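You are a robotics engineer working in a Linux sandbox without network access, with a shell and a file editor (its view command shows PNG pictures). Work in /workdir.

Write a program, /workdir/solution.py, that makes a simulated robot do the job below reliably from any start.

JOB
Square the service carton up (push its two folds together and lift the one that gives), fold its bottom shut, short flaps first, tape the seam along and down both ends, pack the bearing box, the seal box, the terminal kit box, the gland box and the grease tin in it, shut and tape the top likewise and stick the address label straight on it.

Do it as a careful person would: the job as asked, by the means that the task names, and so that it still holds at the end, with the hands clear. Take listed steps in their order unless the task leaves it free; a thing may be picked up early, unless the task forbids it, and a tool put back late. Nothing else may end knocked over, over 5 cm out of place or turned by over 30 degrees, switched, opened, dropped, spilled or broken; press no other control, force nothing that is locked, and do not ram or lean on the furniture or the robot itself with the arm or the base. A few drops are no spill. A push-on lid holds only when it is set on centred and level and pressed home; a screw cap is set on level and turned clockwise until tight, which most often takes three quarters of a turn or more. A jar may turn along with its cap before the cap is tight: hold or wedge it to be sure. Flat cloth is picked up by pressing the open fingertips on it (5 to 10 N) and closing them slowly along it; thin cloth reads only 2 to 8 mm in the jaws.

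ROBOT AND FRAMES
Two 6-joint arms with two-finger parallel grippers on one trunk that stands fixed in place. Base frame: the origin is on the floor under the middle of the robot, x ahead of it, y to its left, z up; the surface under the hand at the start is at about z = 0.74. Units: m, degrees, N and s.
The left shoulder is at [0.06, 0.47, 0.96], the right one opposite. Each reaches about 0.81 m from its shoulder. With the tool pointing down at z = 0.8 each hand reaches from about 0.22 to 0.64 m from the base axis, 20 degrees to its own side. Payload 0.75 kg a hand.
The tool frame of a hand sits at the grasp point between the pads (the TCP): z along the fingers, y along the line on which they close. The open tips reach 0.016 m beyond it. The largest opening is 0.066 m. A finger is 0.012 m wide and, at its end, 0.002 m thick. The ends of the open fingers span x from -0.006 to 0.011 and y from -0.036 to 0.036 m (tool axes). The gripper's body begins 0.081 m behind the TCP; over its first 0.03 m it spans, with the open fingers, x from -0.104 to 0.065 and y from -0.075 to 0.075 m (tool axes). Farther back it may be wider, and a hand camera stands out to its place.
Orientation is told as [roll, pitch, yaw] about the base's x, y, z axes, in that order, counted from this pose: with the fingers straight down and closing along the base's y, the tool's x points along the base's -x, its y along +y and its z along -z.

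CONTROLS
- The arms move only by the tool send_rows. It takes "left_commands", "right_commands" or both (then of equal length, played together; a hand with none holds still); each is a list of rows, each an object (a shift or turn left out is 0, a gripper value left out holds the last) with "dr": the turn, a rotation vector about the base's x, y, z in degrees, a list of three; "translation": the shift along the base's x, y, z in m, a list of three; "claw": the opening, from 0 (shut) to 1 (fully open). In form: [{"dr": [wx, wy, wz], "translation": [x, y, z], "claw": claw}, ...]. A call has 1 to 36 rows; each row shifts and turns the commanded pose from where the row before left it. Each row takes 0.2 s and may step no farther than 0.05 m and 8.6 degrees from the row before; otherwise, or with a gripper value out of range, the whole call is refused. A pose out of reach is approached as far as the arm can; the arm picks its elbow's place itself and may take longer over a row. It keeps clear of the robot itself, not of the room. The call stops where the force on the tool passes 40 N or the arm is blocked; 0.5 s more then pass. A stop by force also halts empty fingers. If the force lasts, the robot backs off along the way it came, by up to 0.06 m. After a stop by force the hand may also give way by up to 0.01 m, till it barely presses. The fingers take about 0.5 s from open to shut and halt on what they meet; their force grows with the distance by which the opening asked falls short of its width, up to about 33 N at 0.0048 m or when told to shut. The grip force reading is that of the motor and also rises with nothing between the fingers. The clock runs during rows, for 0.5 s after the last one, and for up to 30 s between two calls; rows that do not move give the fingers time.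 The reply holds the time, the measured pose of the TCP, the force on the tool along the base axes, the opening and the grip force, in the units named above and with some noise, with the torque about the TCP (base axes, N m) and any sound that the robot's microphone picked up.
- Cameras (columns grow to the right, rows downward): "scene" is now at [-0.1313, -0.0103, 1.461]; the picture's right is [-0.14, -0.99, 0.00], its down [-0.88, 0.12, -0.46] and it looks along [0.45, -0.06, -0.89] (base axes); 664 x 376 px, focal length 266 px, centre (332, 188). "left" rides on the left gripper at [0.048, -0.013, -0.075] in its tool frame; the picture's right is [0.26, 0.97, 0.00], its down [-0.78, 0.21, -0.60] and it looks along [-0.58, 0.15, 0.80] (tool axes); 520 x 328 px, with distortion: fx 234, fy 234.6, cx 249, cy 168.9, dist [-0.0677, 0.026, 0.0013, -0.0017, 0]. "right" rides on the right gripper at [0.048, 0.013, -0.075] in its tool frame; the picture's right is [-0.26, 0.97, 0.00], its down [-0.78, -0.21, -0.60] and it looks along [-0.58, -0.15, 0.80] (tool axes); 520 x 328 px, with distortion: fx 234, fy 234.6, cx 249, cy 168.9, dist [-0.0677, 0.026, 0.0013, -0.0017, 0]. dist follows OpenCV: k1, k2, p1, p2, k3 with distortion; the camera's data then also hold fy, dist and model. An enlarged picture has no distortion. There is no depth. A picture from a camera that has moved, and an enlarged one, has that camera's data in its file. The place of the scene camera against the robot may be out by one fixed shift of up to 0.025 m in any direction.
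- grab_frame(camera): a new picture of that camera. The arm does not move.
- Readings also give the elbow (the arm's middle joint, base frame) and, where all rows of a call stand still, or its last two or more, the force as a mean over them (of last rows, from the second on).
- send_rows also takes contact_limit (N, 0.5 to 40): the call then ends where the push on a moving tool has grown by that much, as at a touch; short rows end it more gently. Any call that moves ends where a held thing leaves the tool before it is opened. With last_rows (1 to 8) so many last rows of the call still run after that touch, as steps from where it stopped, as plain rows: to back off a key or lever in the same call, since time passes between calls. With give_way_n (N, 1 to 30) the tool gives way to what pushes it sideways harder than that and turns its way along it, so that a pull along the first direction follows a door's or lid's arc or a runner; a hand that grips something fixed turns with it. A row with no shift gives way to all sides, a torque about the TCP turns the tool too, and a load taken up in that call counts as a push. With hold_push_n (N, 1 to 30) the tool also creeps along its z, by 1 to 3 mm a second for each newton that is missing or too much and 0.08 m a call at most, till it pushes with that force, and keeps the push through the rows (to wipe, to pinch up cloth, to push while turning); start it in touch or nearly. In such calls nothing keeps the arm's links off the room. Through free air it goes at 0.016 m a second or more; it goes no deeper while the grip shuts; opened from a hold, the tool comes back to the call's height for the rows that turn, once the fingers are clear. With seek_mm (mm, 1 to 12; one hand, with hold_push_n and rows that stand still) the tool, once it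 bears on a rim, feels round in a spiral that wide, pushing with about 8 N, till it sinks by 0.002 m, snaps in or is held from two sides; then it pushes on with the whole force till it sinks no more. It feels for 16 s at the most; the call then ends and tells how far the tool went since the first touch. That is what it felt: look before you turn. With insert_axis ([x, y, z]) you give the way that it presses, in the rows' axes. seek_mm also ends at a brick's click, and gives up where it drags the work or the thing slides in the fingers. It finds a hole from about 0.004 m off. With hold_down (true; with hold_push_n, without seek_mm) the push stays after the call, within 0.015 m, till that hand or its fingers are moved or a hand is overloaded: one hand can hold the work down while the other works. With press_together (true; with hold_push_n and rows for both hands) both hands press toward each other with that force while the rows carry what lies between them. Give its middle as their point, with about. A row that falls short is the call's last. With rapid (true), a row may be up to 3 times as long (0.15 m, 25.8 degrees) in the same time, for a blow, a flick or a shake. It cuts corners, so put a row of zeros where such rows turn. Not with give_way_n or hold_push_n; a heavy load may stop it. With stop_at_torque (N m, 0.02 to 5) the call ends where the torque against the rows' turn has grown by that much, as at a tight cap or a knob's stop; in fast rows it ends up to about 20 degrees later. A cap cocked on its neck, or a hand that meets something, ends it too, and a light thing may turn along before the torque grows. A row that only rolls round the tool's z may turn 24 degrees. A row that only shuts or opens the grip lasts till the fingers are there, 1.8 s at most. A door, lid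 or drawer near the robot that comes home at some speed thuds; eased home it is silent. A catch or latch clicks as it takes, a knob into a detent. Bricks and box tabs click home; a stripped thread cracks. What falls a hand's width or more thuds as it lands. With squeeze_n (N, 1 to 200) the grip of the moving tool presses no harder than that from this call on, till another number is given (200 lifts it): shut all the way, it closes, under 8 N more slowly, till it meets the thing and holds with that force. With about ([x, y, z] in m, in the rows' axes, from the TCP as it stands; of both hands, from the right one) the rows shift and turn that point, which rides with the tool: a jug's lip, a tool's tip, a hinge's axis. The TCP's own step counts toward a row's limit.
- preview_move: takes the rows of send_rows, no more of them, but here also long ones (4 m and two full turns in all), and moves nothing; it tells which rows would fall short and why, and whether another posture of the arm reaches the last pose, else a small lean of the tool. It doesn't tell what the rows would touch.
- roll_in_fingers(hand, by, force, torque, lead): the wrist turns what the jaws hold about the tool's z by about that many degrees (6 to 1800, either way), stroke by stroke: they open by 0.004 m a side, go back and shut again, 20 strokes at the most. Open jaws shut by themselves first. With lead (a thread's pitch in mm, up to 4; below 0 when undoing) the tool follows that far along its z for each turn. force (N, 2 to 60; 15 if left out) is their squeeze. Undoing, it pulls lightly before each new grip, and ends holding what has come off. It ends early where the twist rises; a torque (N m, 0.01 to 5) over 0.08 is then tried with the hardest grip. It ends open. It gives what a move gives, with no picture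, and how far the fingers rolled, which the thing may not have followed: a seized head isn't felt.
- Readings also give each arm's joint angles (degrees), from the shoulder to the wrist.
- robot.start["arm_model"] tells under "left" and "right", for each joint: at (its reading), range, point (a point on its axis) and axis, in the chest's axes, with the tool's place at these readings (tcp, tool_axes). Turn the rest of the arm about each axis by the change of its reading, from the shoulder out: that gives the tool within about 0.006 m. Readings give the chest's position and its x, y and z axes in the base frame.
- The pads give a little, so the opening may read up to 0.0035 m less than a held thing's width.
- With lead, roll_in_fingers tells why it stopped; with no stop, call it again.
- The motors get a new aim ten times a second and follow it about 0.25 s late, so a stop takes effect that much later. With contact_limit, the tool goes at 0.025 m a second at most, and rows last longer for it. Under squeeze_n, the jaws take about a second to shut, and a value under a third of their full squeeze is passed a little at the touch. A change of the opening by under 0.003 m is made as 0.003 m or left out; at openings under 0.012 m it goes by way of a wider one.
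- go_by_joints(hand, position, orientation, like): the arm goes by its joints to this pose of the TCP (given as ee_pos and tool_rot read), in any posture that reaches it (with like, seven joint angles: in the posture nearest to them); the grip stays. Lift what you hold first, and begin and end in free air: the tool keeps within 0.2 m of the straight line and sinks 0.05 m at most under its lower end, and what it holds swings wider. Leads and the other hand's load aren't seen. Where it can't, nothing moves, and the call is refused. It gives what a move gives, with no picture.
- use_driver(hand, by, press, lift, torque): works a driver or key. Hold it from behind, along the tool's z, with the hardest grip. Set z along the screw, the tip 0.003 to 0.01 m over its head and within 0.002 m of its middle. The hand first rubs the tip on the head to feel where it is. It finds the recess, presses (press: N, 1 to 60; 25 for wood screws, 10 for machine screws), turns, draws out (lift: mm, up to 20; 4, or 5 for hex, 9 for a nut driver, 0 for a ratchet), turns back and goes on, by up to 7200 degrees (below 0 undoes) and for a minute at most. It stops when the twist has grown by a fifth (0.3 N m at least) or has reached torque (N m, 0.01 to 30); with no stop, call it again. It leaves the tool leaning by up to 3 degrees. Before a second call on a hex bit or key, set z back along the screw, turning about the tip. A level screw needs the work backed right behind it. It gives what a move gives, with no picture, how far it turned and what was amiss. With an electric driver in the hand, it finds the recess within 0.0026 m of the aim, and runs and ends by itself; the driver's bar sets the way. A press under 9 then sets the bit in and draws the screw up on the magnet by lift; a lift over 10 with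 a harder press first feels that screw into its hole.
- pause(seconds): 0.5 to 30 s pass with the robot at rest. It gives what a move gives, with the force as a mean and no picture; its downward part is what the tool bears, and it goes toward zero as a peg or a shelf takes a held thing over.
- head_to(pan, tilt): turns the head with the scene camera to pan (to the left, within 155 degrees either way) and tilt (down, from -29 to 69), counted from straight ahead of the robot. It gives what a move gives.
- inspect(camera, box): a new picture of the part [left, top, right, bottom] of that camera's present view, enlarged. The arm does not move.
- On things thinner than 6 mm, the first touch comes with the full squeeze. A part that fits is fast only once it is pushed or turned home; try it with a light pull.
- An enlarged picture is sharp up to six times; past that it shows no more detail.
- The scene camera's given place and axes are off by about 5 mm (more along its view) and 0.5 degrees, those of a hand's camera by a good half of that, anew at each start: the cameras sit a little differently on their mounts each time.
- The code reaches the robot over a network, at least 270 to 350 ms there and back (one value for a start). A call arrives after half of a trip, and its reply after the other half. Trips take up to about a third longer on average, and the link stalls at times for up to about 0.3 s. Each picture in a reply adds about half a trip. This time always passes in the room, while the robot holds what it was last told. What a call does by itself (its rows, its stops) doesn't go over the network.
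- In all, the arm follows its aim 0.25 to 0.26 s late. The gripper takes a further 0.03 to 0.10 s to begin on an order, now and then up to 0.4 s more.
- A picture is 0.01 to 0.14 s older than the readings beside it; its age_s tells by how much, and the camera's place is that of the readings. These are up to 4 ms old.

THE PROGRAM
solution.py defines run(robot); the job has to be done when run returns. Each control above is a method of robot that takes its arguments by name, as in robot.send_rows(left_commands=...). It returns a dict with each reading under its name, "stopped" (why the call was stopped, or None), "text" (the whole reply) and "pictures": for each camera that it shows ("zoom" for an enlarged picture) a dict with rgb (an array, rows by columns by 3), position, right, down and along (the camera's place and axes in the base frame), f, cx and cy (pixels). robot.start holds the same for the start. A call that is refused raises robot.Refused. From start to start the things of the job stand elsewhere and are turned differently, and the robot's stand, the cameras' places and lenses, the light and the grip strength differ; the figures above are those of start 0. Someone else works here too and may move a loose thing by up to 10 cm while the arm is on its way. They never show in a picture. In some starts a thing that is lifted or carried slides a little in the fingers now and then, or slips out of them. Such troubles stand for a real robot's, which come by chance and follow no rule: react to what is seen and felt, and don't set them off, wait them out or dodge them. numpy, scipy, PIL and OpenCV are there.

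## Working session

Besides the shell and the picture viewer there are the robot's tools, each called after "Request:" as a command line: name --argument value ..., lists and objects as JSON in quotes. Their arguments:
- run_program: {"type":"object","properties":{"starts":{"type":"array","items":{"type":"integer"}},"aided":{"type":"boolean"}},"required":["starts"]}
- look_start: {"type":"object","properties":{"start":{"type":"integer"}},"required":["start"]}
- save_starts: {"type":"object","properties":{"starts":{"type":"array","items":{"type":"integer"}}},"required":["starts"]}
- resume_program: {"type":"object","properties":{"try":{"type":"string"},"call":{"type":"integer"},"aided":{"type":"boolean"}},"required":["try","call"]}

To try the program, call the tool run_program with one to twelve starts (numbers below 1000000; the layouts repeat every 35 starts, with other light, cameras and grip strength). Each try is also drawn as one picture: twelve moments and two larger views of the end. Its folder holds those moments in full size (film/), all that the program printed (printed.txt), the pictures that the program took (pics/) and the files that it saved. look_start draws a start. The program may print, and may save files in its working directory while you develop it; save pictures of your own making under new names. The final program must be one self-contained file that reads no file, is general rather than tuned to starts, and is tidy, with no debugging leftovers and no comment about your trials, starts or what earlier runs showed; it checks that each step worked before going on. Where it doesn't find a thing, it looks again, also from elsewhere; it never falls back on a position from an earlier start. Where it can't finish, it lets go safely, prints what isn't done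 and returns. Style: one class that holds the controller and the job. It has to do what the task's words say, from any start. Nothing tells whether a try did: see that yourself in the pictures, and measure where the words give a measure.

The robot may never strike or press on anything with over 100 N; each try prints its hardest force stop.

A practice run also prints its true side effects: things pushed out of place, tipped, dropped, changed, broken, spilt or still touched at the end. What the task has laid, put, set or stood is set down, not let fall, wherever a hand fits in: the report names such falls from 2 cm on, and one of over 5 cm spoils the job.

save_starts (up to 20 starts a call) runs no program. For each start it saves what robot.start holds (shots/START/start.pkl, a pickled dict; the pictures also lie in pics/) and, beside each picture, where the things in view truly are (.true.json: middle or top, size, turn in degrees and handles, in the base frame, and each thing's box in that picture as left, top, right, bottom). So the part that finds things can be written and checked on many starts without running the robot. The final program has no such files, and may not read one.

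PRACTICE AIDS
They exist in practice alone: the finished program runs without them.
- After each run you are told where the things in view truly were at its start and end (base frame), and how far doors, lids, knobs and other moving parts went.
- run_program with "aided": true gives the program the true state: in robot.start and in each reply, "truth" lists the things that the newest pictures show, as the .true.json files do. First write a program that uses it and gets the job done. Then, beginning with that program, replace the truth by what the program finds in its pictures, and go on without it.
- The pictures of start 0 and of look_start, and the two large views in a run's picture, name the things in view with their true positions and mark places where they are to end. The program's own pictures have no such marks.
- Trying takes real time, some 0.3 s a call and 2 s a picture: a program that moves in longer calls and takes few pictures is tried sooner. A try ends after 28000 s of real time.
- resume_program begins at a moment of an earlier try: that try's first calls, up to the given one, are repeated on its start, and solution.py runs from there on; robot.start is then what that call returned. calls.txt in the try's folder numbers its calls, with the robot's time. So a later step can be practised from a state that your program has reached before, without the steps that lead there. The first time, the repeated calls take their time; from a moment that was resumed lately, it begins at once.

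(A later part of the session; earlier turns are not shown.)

```bash
cd /workdir; wc -l src/*.py; ls dev runs | tail -40
```

```text
  312 src/00_head.py
  170 src/10_arms.py
  114 src/20_eyes.py
  275 src/30_erect.py
  110 src/40_tape.py
   14 src/90_run.py
  995 total
033_start21
034_start21
035_start21
036_start21
037_start21
038_start21
039_start21
040_start21
041_start21
042_start21
043_start21
044_start21
045_start21
046_start21
047_start21
048_start21
049_start21
050_start21
051_start21
052_start21
053_start21
054_start21
055_start21
056_start21
057_start12
057_start21
057_start3
058_start21
059_start21
060_start21
061_start21
062_start21
063_start21
064_start21
065_start21
066_start21
067_start21
068_start21
069_start21
070_start21
```

```bash
cd /workdir; cat src/00_head.py src/10_arms.py
```

```text
"""Erects, packs, tapes and labels the service carton.

Lengths are in metres, angles in degrees. A pose is (position, rotation matrix) in the base frame; a waypoint
adds the wrench that the hand is to exert there. A place is (x, y, yaw) on the bench. A shape is a list of convex
parts, each given by its corners. The carton's axes are u (along the seam), w (across it) and up.
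"""
from collections import namedtuple
from itertools import product

import cv2
import numpy as np
from scipy.ndimage import gaussian_filter1d
from scipy.spatial.transform import Rotation


def vec(*values):
    return np.array(values[0] if len(values) == 1 else values, float)


X, Y, Z = np.eye(3)
ZERO = np.zeros(3)
DOWN = np.diag([-1., 1., -1.])
LEFT, RIGHT = HANDS = ('left', 'right')
SIDE = {LEFT: 1, RIGHT: -1}
BENCH = 0.74

JOINT_LOW = vec(-175, -104, 2, -175, -105, -175)
JOINT_HIGH = vec(175, 70, 178, 175, 126, 175)
STIFFNESS = vec(78, 180, 180, 50, 50, 20)           # N m per radian
UPPER_ARM, FOREARM, HAND_LENGTH = vec(.06, 0, .3), .3, .1998
EASY_REACH = .565                                   # farther from the shoulder the force reading is unusable
OPENING = .066
TIP = vec(0, 0, .016)
HULL = vec([(x, y * s, z) for s in (-1, 1) for x, y, z in (
    (0, .036, .016), (.022, .075, -.072), (-.022, .075, -.072), (.022, .075, -.1), (-.022, .075, -.1),
    (.065, .027, -.065), (.065, .027, -.092), (-.115, .022, -.1), (-.115, .022, -.145),
    (.04, .04, -.22), (-.04, .04, -.22))])
CAMERA_EYE = {hand: vec(.048, -.013 * SIDE[hand], -.075) for hand in HANDS}

# How far things may be from where they read. An arm's rows: six joints, its camera's shift and turn, its foot's.
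ARM_DOUBT = vec([1, .6, .6], [3, 3, 3], [.003] * 3, [.35] * 3, [.004] * 3, [.4, .4, .01])
SCENE_DOUBT = vec([.015] * 3, [.6] * 3)

HALF_CARTON = vec(.122, .087, 0)                    # to the middle of the walls
FLAP = .086
RIM_ON_FLAPS, RIM_ON_BOTTOM = .187, .104            # height of the long flaps' creases
SITE = vec(.39, -.05, -25)                          # where both hands reach the carton best

WARM = vec(1, 0, -1)


def unit(v):
    return v / np.linalg.norm(v, axis=-1, keepdims=True)


def cos_sin(angle):
    return np.cos(np.radians(angle)), np.sin(np.radians(angle))


def bearing(v):
    return np.degrees(np.arctan2(v[1], v[0]))


def wrap(angle, period=360):
    return (angle + period / 2) % period - period / 2


def spin(rotation_vector):
    return cv2.Rodrigues(np.radians(rotation_vector))[0]


def rotvec(matrix):
    return Rotation.from_matrix(matrix).as_rotvec(degrees=True)


def rz(angle):
    return spin(Z * angle)


def aim(heading, lean=0., roll=0.):
    """Fingers leaning from straight down toward a heading, then rolled about themselves."""
    return rz(heading) @ spin(-Y * lean) @ DOWN @ rz(roll)


def at(point, rotation, force=ZERO, offset=TIP):
    """The waypoint that has the tool's point `offset` at `point`, pushing there with `force`."""
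    arm = rotation @ offset
    return point - arm, rotation, np.r_[force, np.cross(arm, force)]


def shifted(pose, by=ZERO, force=ZERO):
    return at(pose[0] + by, pose[1], force, ZERO)


def facing(hand, eye, target, roll=0.):
    """The waypoint that has the hand's camera at `eye` and shows the target clear of the fingers."""
    sight = unit(target - eye)
    rotation = aim(bearing(sight), np.degrees(np.arccos(-sight[2])), roll) @ spin(vec(6 * SIDE[hand], 23, 0))
    return at(eye, rotation, offset=CAMERA_EYE[hand])


def blend(a, b, share):
    return (a[0] + (b[0] - a[0]) * share, spin(rotvec(b[1] @ a[1].T) * share) @ a[1],
            *(x + (y - x) * share for x, y in zip(a[2:], b[2:])))


def steps_between(a, b, shift, turn):
    return int(np.ceil(max(np.linalg.norm(b[0] - a[0]) / shift, np.linalg.norm(rotvec(b[1] @ a[1].T)) / turn) - 1e-6))


def lowest(pose):
    return pose[0][2] + (HULL @ pose[1][2]).min()


def shoulder(hand):
    return vec(.06, .47 * SIDE[hand], .96)


def stretch(hand, pose):
    """The wrist's distance from the shoulder."""
    return np.linalg.norm(pose[0] - pose[1][:, 2] * HAND_LENGTH - shoulder(hand))


def forward(hand, joints):
    """The tool's pose, and each joint's axis and pivot."""
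    twist = -SIDE[hand] * Z
    point, rotation, hinges = shoulder(hand), np.eye(3), []
    for angle, axis, link in zip(joints, (twist, Y, Y, twist, Y, twist),
                                 (ZERO, UPPER_ARM, Z * FOREARM, ZERO, ZERO, Z * HAND_LENGTH)):
        hinges.append((rotation @ axis, point))
        rotation = rotation @ spin(axis * angle)
        point = point + rotation @ link
    return point, rotation, hinges


def jacobian(hand, joints):
    point, _, hinges = forward(hand, joints)
    axes, pivots = map(np.array, zip(*hinges))
    return np.c_[np.cross(axes, point - pivots), axes].T


def inverse(hand, pose, wrist_bend=1):
    """Joint angles with the elbow up and the wrist bent forward (1) or back (-1); NaN out of reach."""
    wrist = pose[0] - pose[1][:, 2] * HAND_LENGTH - shoulder(hand)
    upper, crank = np.linalg.norm(UPPER_ARM), np.arctan2(UPPER_ARM[0], UPPER_ARM[2])
    cosine = (wrist @ wrist - upper ** 2 - FOREARM ** 2) / (2 * upper * FOREARM)
    if abs(cosine) > 1:
        return np.full(6, np.nan)
    bend = np.arccos(cosine)
    lift = np.degrees(np.arctan2(np.hypot(*wrist[:2]), wrist[2]) - crank
                      - np.arctan2(FOREARM * np.sin(bend), upper + FOREARM * cosine))
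    waist, elbow = bearing(wrist), np.degrees(bend + crank)
    rest = (rz(waist) @ spin(Y * (lift + elbow))).T @ pose[1]
    sign = -SIDE[hand]
    return vec(sign * waist, lift, elbow, sign * bearing(rest[:, 2] * wrist_bend),
               wrist_bend * np.degrees(np.arccos(np.clip(rest[2, 2], -1, 1))), sign * bearing(rest[2, :2] * (-1, 1) * wrist_bend))


def block(xs, ys, zs):
    return vec(list(product(xs, ys, zs)))


def drum(x, y, radius, zs):
    return vec([(x + radius * c, y + radius * s, z) for c, s in zip(*cos_sin(np.arange(0, 360, 15))) for z in zs])


def spot(place, height=0.):
    return vec(place[0], place[1], BENCH + height)


def placed(shape, place):
    rotation = rz(place[2])
    return [spot(place) + part @ rotation.T for part in shape]


def flat_carton():
    """The upper faces of the folded carton, about the middle of the wall that it lies on."""
    left = [block((-.1178, .046), (-.1356, .1356), [0]), block((-.1215, .05), (-.05, .05), [0])]
    right = [block((.054, .2878), (-.137, .137), [.0117]), block((.05, .2915), (-.052, .052), [.0117])]
    return [part + np.outer(.006 + .019 * part[:, 0], Z) for part in left] + right


def lying_carton(slant):
    part = block((-.124, .124), (-.136, .136), (0, .177))
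    return [part + np.outer(part[:, 2] * np.radians(slant), X)]


def standing_carton(rim, flaps):
    """The carton with its upper flaps (at -u, +u, -w, +w) folded in by these angles from upright."""
    shape = [block((-.124, .124), (-.089, .089), (0, rim - .002))]
    for wall, angle in zip((-X, X, -Y, Y), flaps):
        half = np.where(wall, .002, HALF_CARTON - .005)
        flap = block((-half[0], half[0]), (-half[1], half[1]), (0, FLAP))
        shape.append(flap @ spin(np.cross(wall, Z) * angle).T + crease(wall, rim))
    return shape


def crease(wall, rim):
    return wall * HALF_CARTON + Z * (rim - .004 * abs(wall[0]))


def project(view, points):
    local = (points - view['eye']) @ view['axes']
    return view['centre'] + view['focal'] * local[..., :2] / np.maximum(local[..., 2:], .02)


def sample(image, pixels):
    """The image's values at these pixels; NaN outside it."""
    grid = pixels.astype('f4').reshape(len(pixels), -1, 2)
    values = cv2.remap(image, grid[..., 0], grid[..., 1], cv2.INTER_LINEAR, borderValue=(np.nan,) * 3)
    return values.reshape(pixels.shape[:-1] + image.shape[2:])


def silhouette(pixels, shape, size):
    """The mask of a shape whose corners show at these pixels, and the rim of each part as corner indices."""
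    mask, rims, first = np.zeros(size, 'f4'), [], 0
    for part in shape:
        rims.append(first + cv2.convexHull(pixels[first:first + len(part)].astype('f4'), returnPoints=False)[:, 0])
        cv2.fillConvexPoly(mask, (pixels[rims[-1]] * 16).round().astype('i4'), 1, shift=4)
        first += len(part)
    return mask, rims


def edge_marks(view, shape, tint, reach):
    """Looks across the shape's outline, `reach` pixels to each side, for where the tint ends.

    Gives each outline point as weights of the corners, its outward normal and the edge found (NaN for none).
    """
    corners = np.concatenate(shape)
    pixels, each = project(view, corners), np.eye(len(corners))
    mask, rims = silhouette(pixels, shape, view['rgb'].shape[:2])
    weights, tangents = [], []
    for a, b in ((a, b) for rim in rims for a, b in zip(rim, np.roll(rim, -1))):
        count = min(int(np.linalg.norm(pixels[b] - pixels[a]) / 8 + .5), 40)
        weights += [each[a] + (each[b] - each[a]) * (i + .5) / count for i in range(count)]
        tangents += [pixels[b] - pixels[a]] * count
    weights, tangents = vec(weights), unit(vec(tangents))
    points, normals = project(view, weights @ corners), tangents[:, ::-1] * (1, -1)
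    outer = sample(mask, points[:, None] + normals[:, None] * vec(2.5, 5, 8)[:, None]).max(1) < .5
    weights, tangents, points, normals = (x[outer] for x in (weights, tangents, points, normals))
    if not outer.any():
        return weights, normals, points
    offsets = np.arange(-reach - 4, reach + 4.01, .5)
    colours = sample(view['rgb'], points[:, None, None] + offsets[:, None, None] * normals[:, None, None]
                     + np.arange(-2, 3)[:, None] * tangents[:, None, None]).mean(2)
    fall = np.nan_to_num(-2 * gaussian_filter1d(colours @ tint, 2, axis=1, order=1))
    light = colours.max(2)
    fall[~(np.roll(light, -7, 1) > .35 * np.roll(light, 7, 1)) & (tint.sum() == 0)] = 0     # hidden by an arm
    fall[:, :8] = fall[:, -8:] = 0
    best = np.clip(fall.argmax(1), 1, len(offsets) - 2)
    before, peak, after = (fall[np.arange(len(best)), best + i] for i in (-1, 0, 1))
    found = offsets[best] + .25 * (before - after) / np.minimum(before - 2 * peak + after, -1e-6)
    found[(peak < 4) | (before <= 0) | (after <= 0)] = np.nan
    return weights, normals, points + found[:, None] * normals


def confirmed(view, shape, tint):
    """The share of the shape's outline that lies on an edge of the picture."""
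    weights, _, edges = edge_marks(view, shape, tint, 4)
    return np.sum(np.linalg.norm(project(view, weights @ np.concatenate(shape)) - edges, axis=1) < 1.5) / max(len(edges), 1)


def fit_outline(model, guess, doubt, tint, reach):
    """Tunes the values of `model` (values -> shape, views) until the shape's outline lies on the pictures' edges."""
    def misses(change):
        shape, views = model(guess + change * doubt)
        corners = np.concatenate(shape)
        return np.concatenate([((project(view, weights @ corners) - edges) * normals).sum(1)
                               for view, (weights, normals, edges) in zip(views, marks)])

    change = np.zeros(len(guess))
    for pixels in np.r_[np.geomspace(reach, 4, 5).round(), 4]:
        shape, views = model(guess + change * doubt)
        marks = [edge_marks(view, shape, tint, pixels) for view in views]
        for scale in pixels / vec(3, 5, 7):
            miss = misses(change)
            slopes = np.nan_to_num([misses(change + step) - miss for step in np.eye(len(guess)) * .01]) / .01
            weighted = slopes * np.nan_to_num(.25 / (scale ** 2 + miss ** 2))
            change -= np.linalg.solve(weighted @ slopes.T + np.eye(len(guess)), weighted @ np.nan_to_num(miss) + change)
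    return guess + change * doubt


def tan(colours):
    """How much like card these colours are, from 0 to 1."""
    red, green, blue = np.moveaxis(colours, -1, 0)
    return np.clip((red - blue) / (red + 1e-3) * 8 - .6, 0, 1) * (green > .68 * red) * (blue > .3 * red) * (red > .6)


def hued(hue, spread, saturation):
    def likeness(colours):
        hues, saturations, _ = cv2.split(cv2.cvtColor(colours.astype('f4'), cv2.COLOR_RGB2HSV))
        return (np.abs(wrap(hues - hue)) < spread) * np.clip((saturations - saturation) * 8, 0, 1)
    return likeness


# `outline` is told from the bench by `tint`; `patch` is the part that has the thing's own colour.
Thing = namedtuple('Thing', 'name outline tint patch likeness yaws')

# The tape gun as it lies, about its roller: x from the handle to the roller, y toward the roll.
HANDLE = block((-.294, -.165), (.022, .0425), (.016, .043))
GUN = Thing('tape gun', [drum(-.105, .06, .054, (.005, .054)), HANDLE], WARM,
            [drum(-.105, .06, .037, [.055]), HANDLE], hued(0, 13, .3), range(-60, 61, 4))
ROLLER, GUN_GRIP, GUN_HEEL = vec(0, 0, .029), vec(-.185, .032, .028), vec(.008, -.007, 0)
ROLLER_RADIUS = .012


def gun_rotation(yaw, pitch, roll=90):
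    return rz(yaw) @ spin(Y * pitch) @ spin(X * roll)


class Trouble(Exception):
    """A step has not worked."""


class Packer:
    def __init__(self, robot):
        self.robot = robot
        self.reading = dict(robot.start)
        self.error = {LEFT: ARM_DOUBT * 0, RIGHT: ARM_DOUBT * 0, 'scene': SCENE_DOUBT * 0}
        self.goal = {hand: shifted(self.read_pose(hand)) for hand in HANDS}
        self.command = {hand: self.read_pose(hand) for hand in HANDS}
        self.last_way = {hand: np.zeros(6) for hand in HANDS}
        self.trim = {hand: np.zeros(6) for hand in HANDS}
        self.load = {hand: (0, ZERO) for hand in HANDS}
        self.bend = {hand: 1 for hand in HANDS}
        self.heard = ''
        self.overview = None
        self.carton, self.rim, self.slant, self.site = None, RIM_ON_FLAPS, 0, SITE
        self.gun_place, self.gun_in_hand = None, None

    # ---- The arms: soft joints with friction, which read a few degrees wrong ----

    def call(self, control, **arguments):
        try:
            reply = getattr(self.robot, control)(**arguments)
        except self.robot.Refused as refusal:
            raise Trouble(f'{control} was refused: {refusal}')
        self.reading.update(reply)
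        self.heard += reply.get('heard') or ''
        return reply

    def read_pose(self, hand):
        angles = self.reading[hand + '_tool_rot']
        return vec(self.reading[hand + '_ee_pos']), Rotation.from_euler('xyz', angles, degrees=True).as_matrix() @ DOWN

    def opening(self, hand):
        return self.reading[hand + '_opening']

    def true_pose(self, hand, joints):
        error = self.error[hand]
        point, rotation, _ = forward(hand, joints + error[:2].ravel())
        tilt = spin(error[5])
        return shoulder(hand) + error[4] + tilt @ (point - shoulder(hand)), tilt @ rotation

    def pose(self, hand):
        return self.true_pose(hand, inverse(hand, self.read_pose(hand), self.bend[hand]))

    def joints(self, hand, pose):
        """What the joints read when the tool truly has this pose."""
        error = self.error[hand]
        back = spin(-error[5])
        pose = shoulder(hand) + back @ (pose[0] - shoulder(hand) - error[4]), back @ pose[1]
        return inverse(hand, pose, self.bend[hand]) - error[:2].ravel()

    def reachable(self, hand, pose, margin=8):
        joints = self.joints(hand, pose)
        play = np.r_[joints - JOINT_LOW, JOINT_HIGH - joints, joints[4] * self.bend[hand] - 1]
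        return stretch(hand, pose) < EASY_REACH and play.min() > margin

    def lead(self, hand, waypoint, way):
        """The command that holds a waypoint against the arm's sag, its friction, its load and the push asked."""
        joints = self.joints(hand, waypoint)
        if not np.all((JOINT_LOW < joints) & (joints < JOINT_HIGH)):
            raise Trouble(f'the {hand} arm cannot reach {waypoint[0].round(3)}')
        rates = jacobian(hand, joints)
        lever = rates[2]
        sag = vec(0, -.15 - 2.2 * lever[1], .45, -2.6 * lever[3], -1.2 * lever[4], 0)
        friction = vec(.15, .1 + 1.15 * abs(lever[1]), .32, .18, .22, .1)
        weight, centre = self.load[hand]
        wrench = waypoint[2] + at(ZERO, waypoint[1], Z * weight, centre)[2]
        return forward(hand, joints - sag + friction * way + np.degrees(wrench @ rates / STIFFNESS) + self.trim[hand])[:2]

    def move(self, left=None, right=None, speed=.15, turning=35, rows=1, rest=1, claw=None, sliding=1., **options):
        """Takes each hand through its waypoint or list of waypoints, in step with the other."""
        routes = {hand: route if isinstance(route, list) else [route]
                  for hand, route in zip(HANDS, (left, right)) if route is not None}
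        ticks = [{hand: (self.goal[hand], self.last_way[hand], self.command[hand]) for hand in routes}]
        for leg in range(max(map(len, routes.values()))):
            ends = {hand: (ticks[-1][hand][0], route[min(leg, len(route) - 1)]) for hand, route in routes.items()}
            count = max(rows, *(steps_between(*pair, speed * .2, turning * .2) for pair in ends.values()))
            for share in np.arange(1, count + 1) / count:
                before, after = ticks[-1], {}
                for hand, pair in ends.items():
                    waypoint = blend(*pair, share)
                    turned = self.joints(hand, waypoint) - self.joints(hand, before[hand][0])
                    way = np.clip(before[hand][1] + turned / .04, -1, 1)
                    after[hand] = waypoint, way, self.lead(hand, waypoint, way * sliding)
                parts = max(1, *(steps_between(before[hand][2], after[hand][2], .049, 8.5) for hand in routes))
                ticks += [{hand: (*after[hand][:2], blend(before[hand][2], after[hand][2], (i + 1) / parts))
                           for hand in routes} for i in range(parts)]
        ticks += ticks[-1:] * rest
        claws = claw if isinstance(claw, dict) else dict.fromkeys(routes, claw)
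        for first in range(0, len(ticks) - 1, 36):
            self.send(ticks[first:first + 37], claws, options)

    def send(self, ticks, claws, options):
        commands = {}
        for hand in ticks[0]:
            poses = [tick[hand][2] for tick in ticks]
            rows = [{'translation': (b[0] - a[0]).tolist(), 'dr': rotvec(b[1] @ a[1].T).tolist()}
                    for a, b in zip(poses, poses[1:])]
            if claws.get(hand) is not None:
                rows[0]['claw'] = float(claws[hand])
            commands[hand + '_commands'] = rows
        reply = self.call('send_rows', **commands, **options)
        for hand, state in ticks[-1].items():
            self.goal[hand], self.last_way[hand], self.command[hand] = state
        if reply['stopped'] or 'out of reach' in reply['text']:
            for hand in ticks[0]:
                self.goal[hand], self.command[hand] = shifted(self.pose(hand)), self.read_pose(hand)
                self.trim[hand] = np.zeros(6)
            raise Trouble(f'a move was cut short ({reply["stopped"] or "out of reach"})')

    def shift(self, left=None, right=None, **options):
        self.move(*(by if by is None else shifted(self.goal[hand], by) for hand, by in zip(HANDS, (left, right))), **options)

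    def grip(self, claw, *hands, **options):
        self.move(**{hand: self.goal[hand] for hand in hands}, claw=claw, rest=4, **options)

    def travel(self, left=None, right=None, **options):
        """Goes through free air by the joints, sinking no lower than at either end."""
        routes = {}
        ends = {hand: end for hand, end in zip(HANDS, (left, right)) if end is not None}
        spans = {hand: (self.joints(hand, self.goal[hand]), self.joints(hand, end)) for hand, end in ends.items()}
        widest = np.max([np.abs(last - first) for first, last in spans.values()])
        if np.isnan(widest):
            raise Trouble('a pose is out of reach')
        for hand, (first, last) in spans.items():
            floor = min(lowest(self.goal[hand]), lowest(ends[hand]))
            poses = [self.true_pose(hand, joints) for joints in np.linspace(first, last, int(widest / 7) + 2)[1:]]
            routes[hand] = [shifted(pose, Z * max(0, floor - lowest(pose))) for pose in poses]
            self.trim[hand] = np.zeros(6)
        self.move(**routes, speed=.22, turning=40, **options)

    def restart_arm(self, hand, pose):
        """Brings an arm, whatever its posture and last command, to a pose in free air."""
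        self.trim[hand], self.last_way[hand] = np.zeros(6), np.zeros(6)
        command = self.lead(hand, pose, 0)
        self.call('go_by_joints', hand=hand, position=command[0].tolist(), like=np.insert(self.joints(hand, pose), 2, 0).tolist(),
                  orientation=Rotation.from_matrix(command[1] @ DOWN).as_euler('xyz', degrees=True).tolist())
        self.goal[hand], self.command[hand] = pose, command

    def lag(self, hand):
        return self.goal[hand][0] - self.pose(hand)[0]

    def settle(self, *hands, rounds=2, along=(X, Y, Z)):
        """Trims away what is left between the hands and their goals, along some of the carton's axes."""
        axes = vec(along) @ rz(self.carton[2]).T
        for _ in range(rounds):
            lags = {hand: axes @ self.lag(hand) @ axes for hand in hands}
            lags = {hand: np.clip(lag, -.008, .008) for hand, lag in lags.items() if np.linalg.norm(lag) > .001}
            if not lags:
                return
            for hand, lag in lags.items():
                rates = jacobian(hand, self.joints(hand, self.goal[hand]))
                turn = np.r_[np.degrees(np.linalg.solve(rates[:3, :3], lag)), ZERO]
                turn[np.abs(turn) < .04] = 0
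                self.trim[hand] = self.trim[hand] + turn * np.where(self.last_way[hand] * turn < 0, .5, 1)
                self.last_way[hand] = np.where(turn, np.sign(turn), self.last_way[hand])
            self.move(**{hand: self.goal[hand] for hand in lags})

    def feel(self, *hands, way=-Z, step=.004, most=.04, lag=.0035):
        """Steps the hands along a direction until each is held up, and leaves them just touching."""
        touches = {}
        for _ in range(round(most / step)):
            self.shift(**{hand: way * step for hand in hands if hand not in touches}, speed=.03)
            for hand in hands:
                if hand not in touches and self.lag(hand) @ way > lag:
                    touches[hand] = shifted(self.goal[hand], -way * (self.lag(hand) @ way))
            if len(touches) == len(hands):
                return self.move(**touches, sliding=0)
        raise Trouble('nothing was felt where something should be')
```

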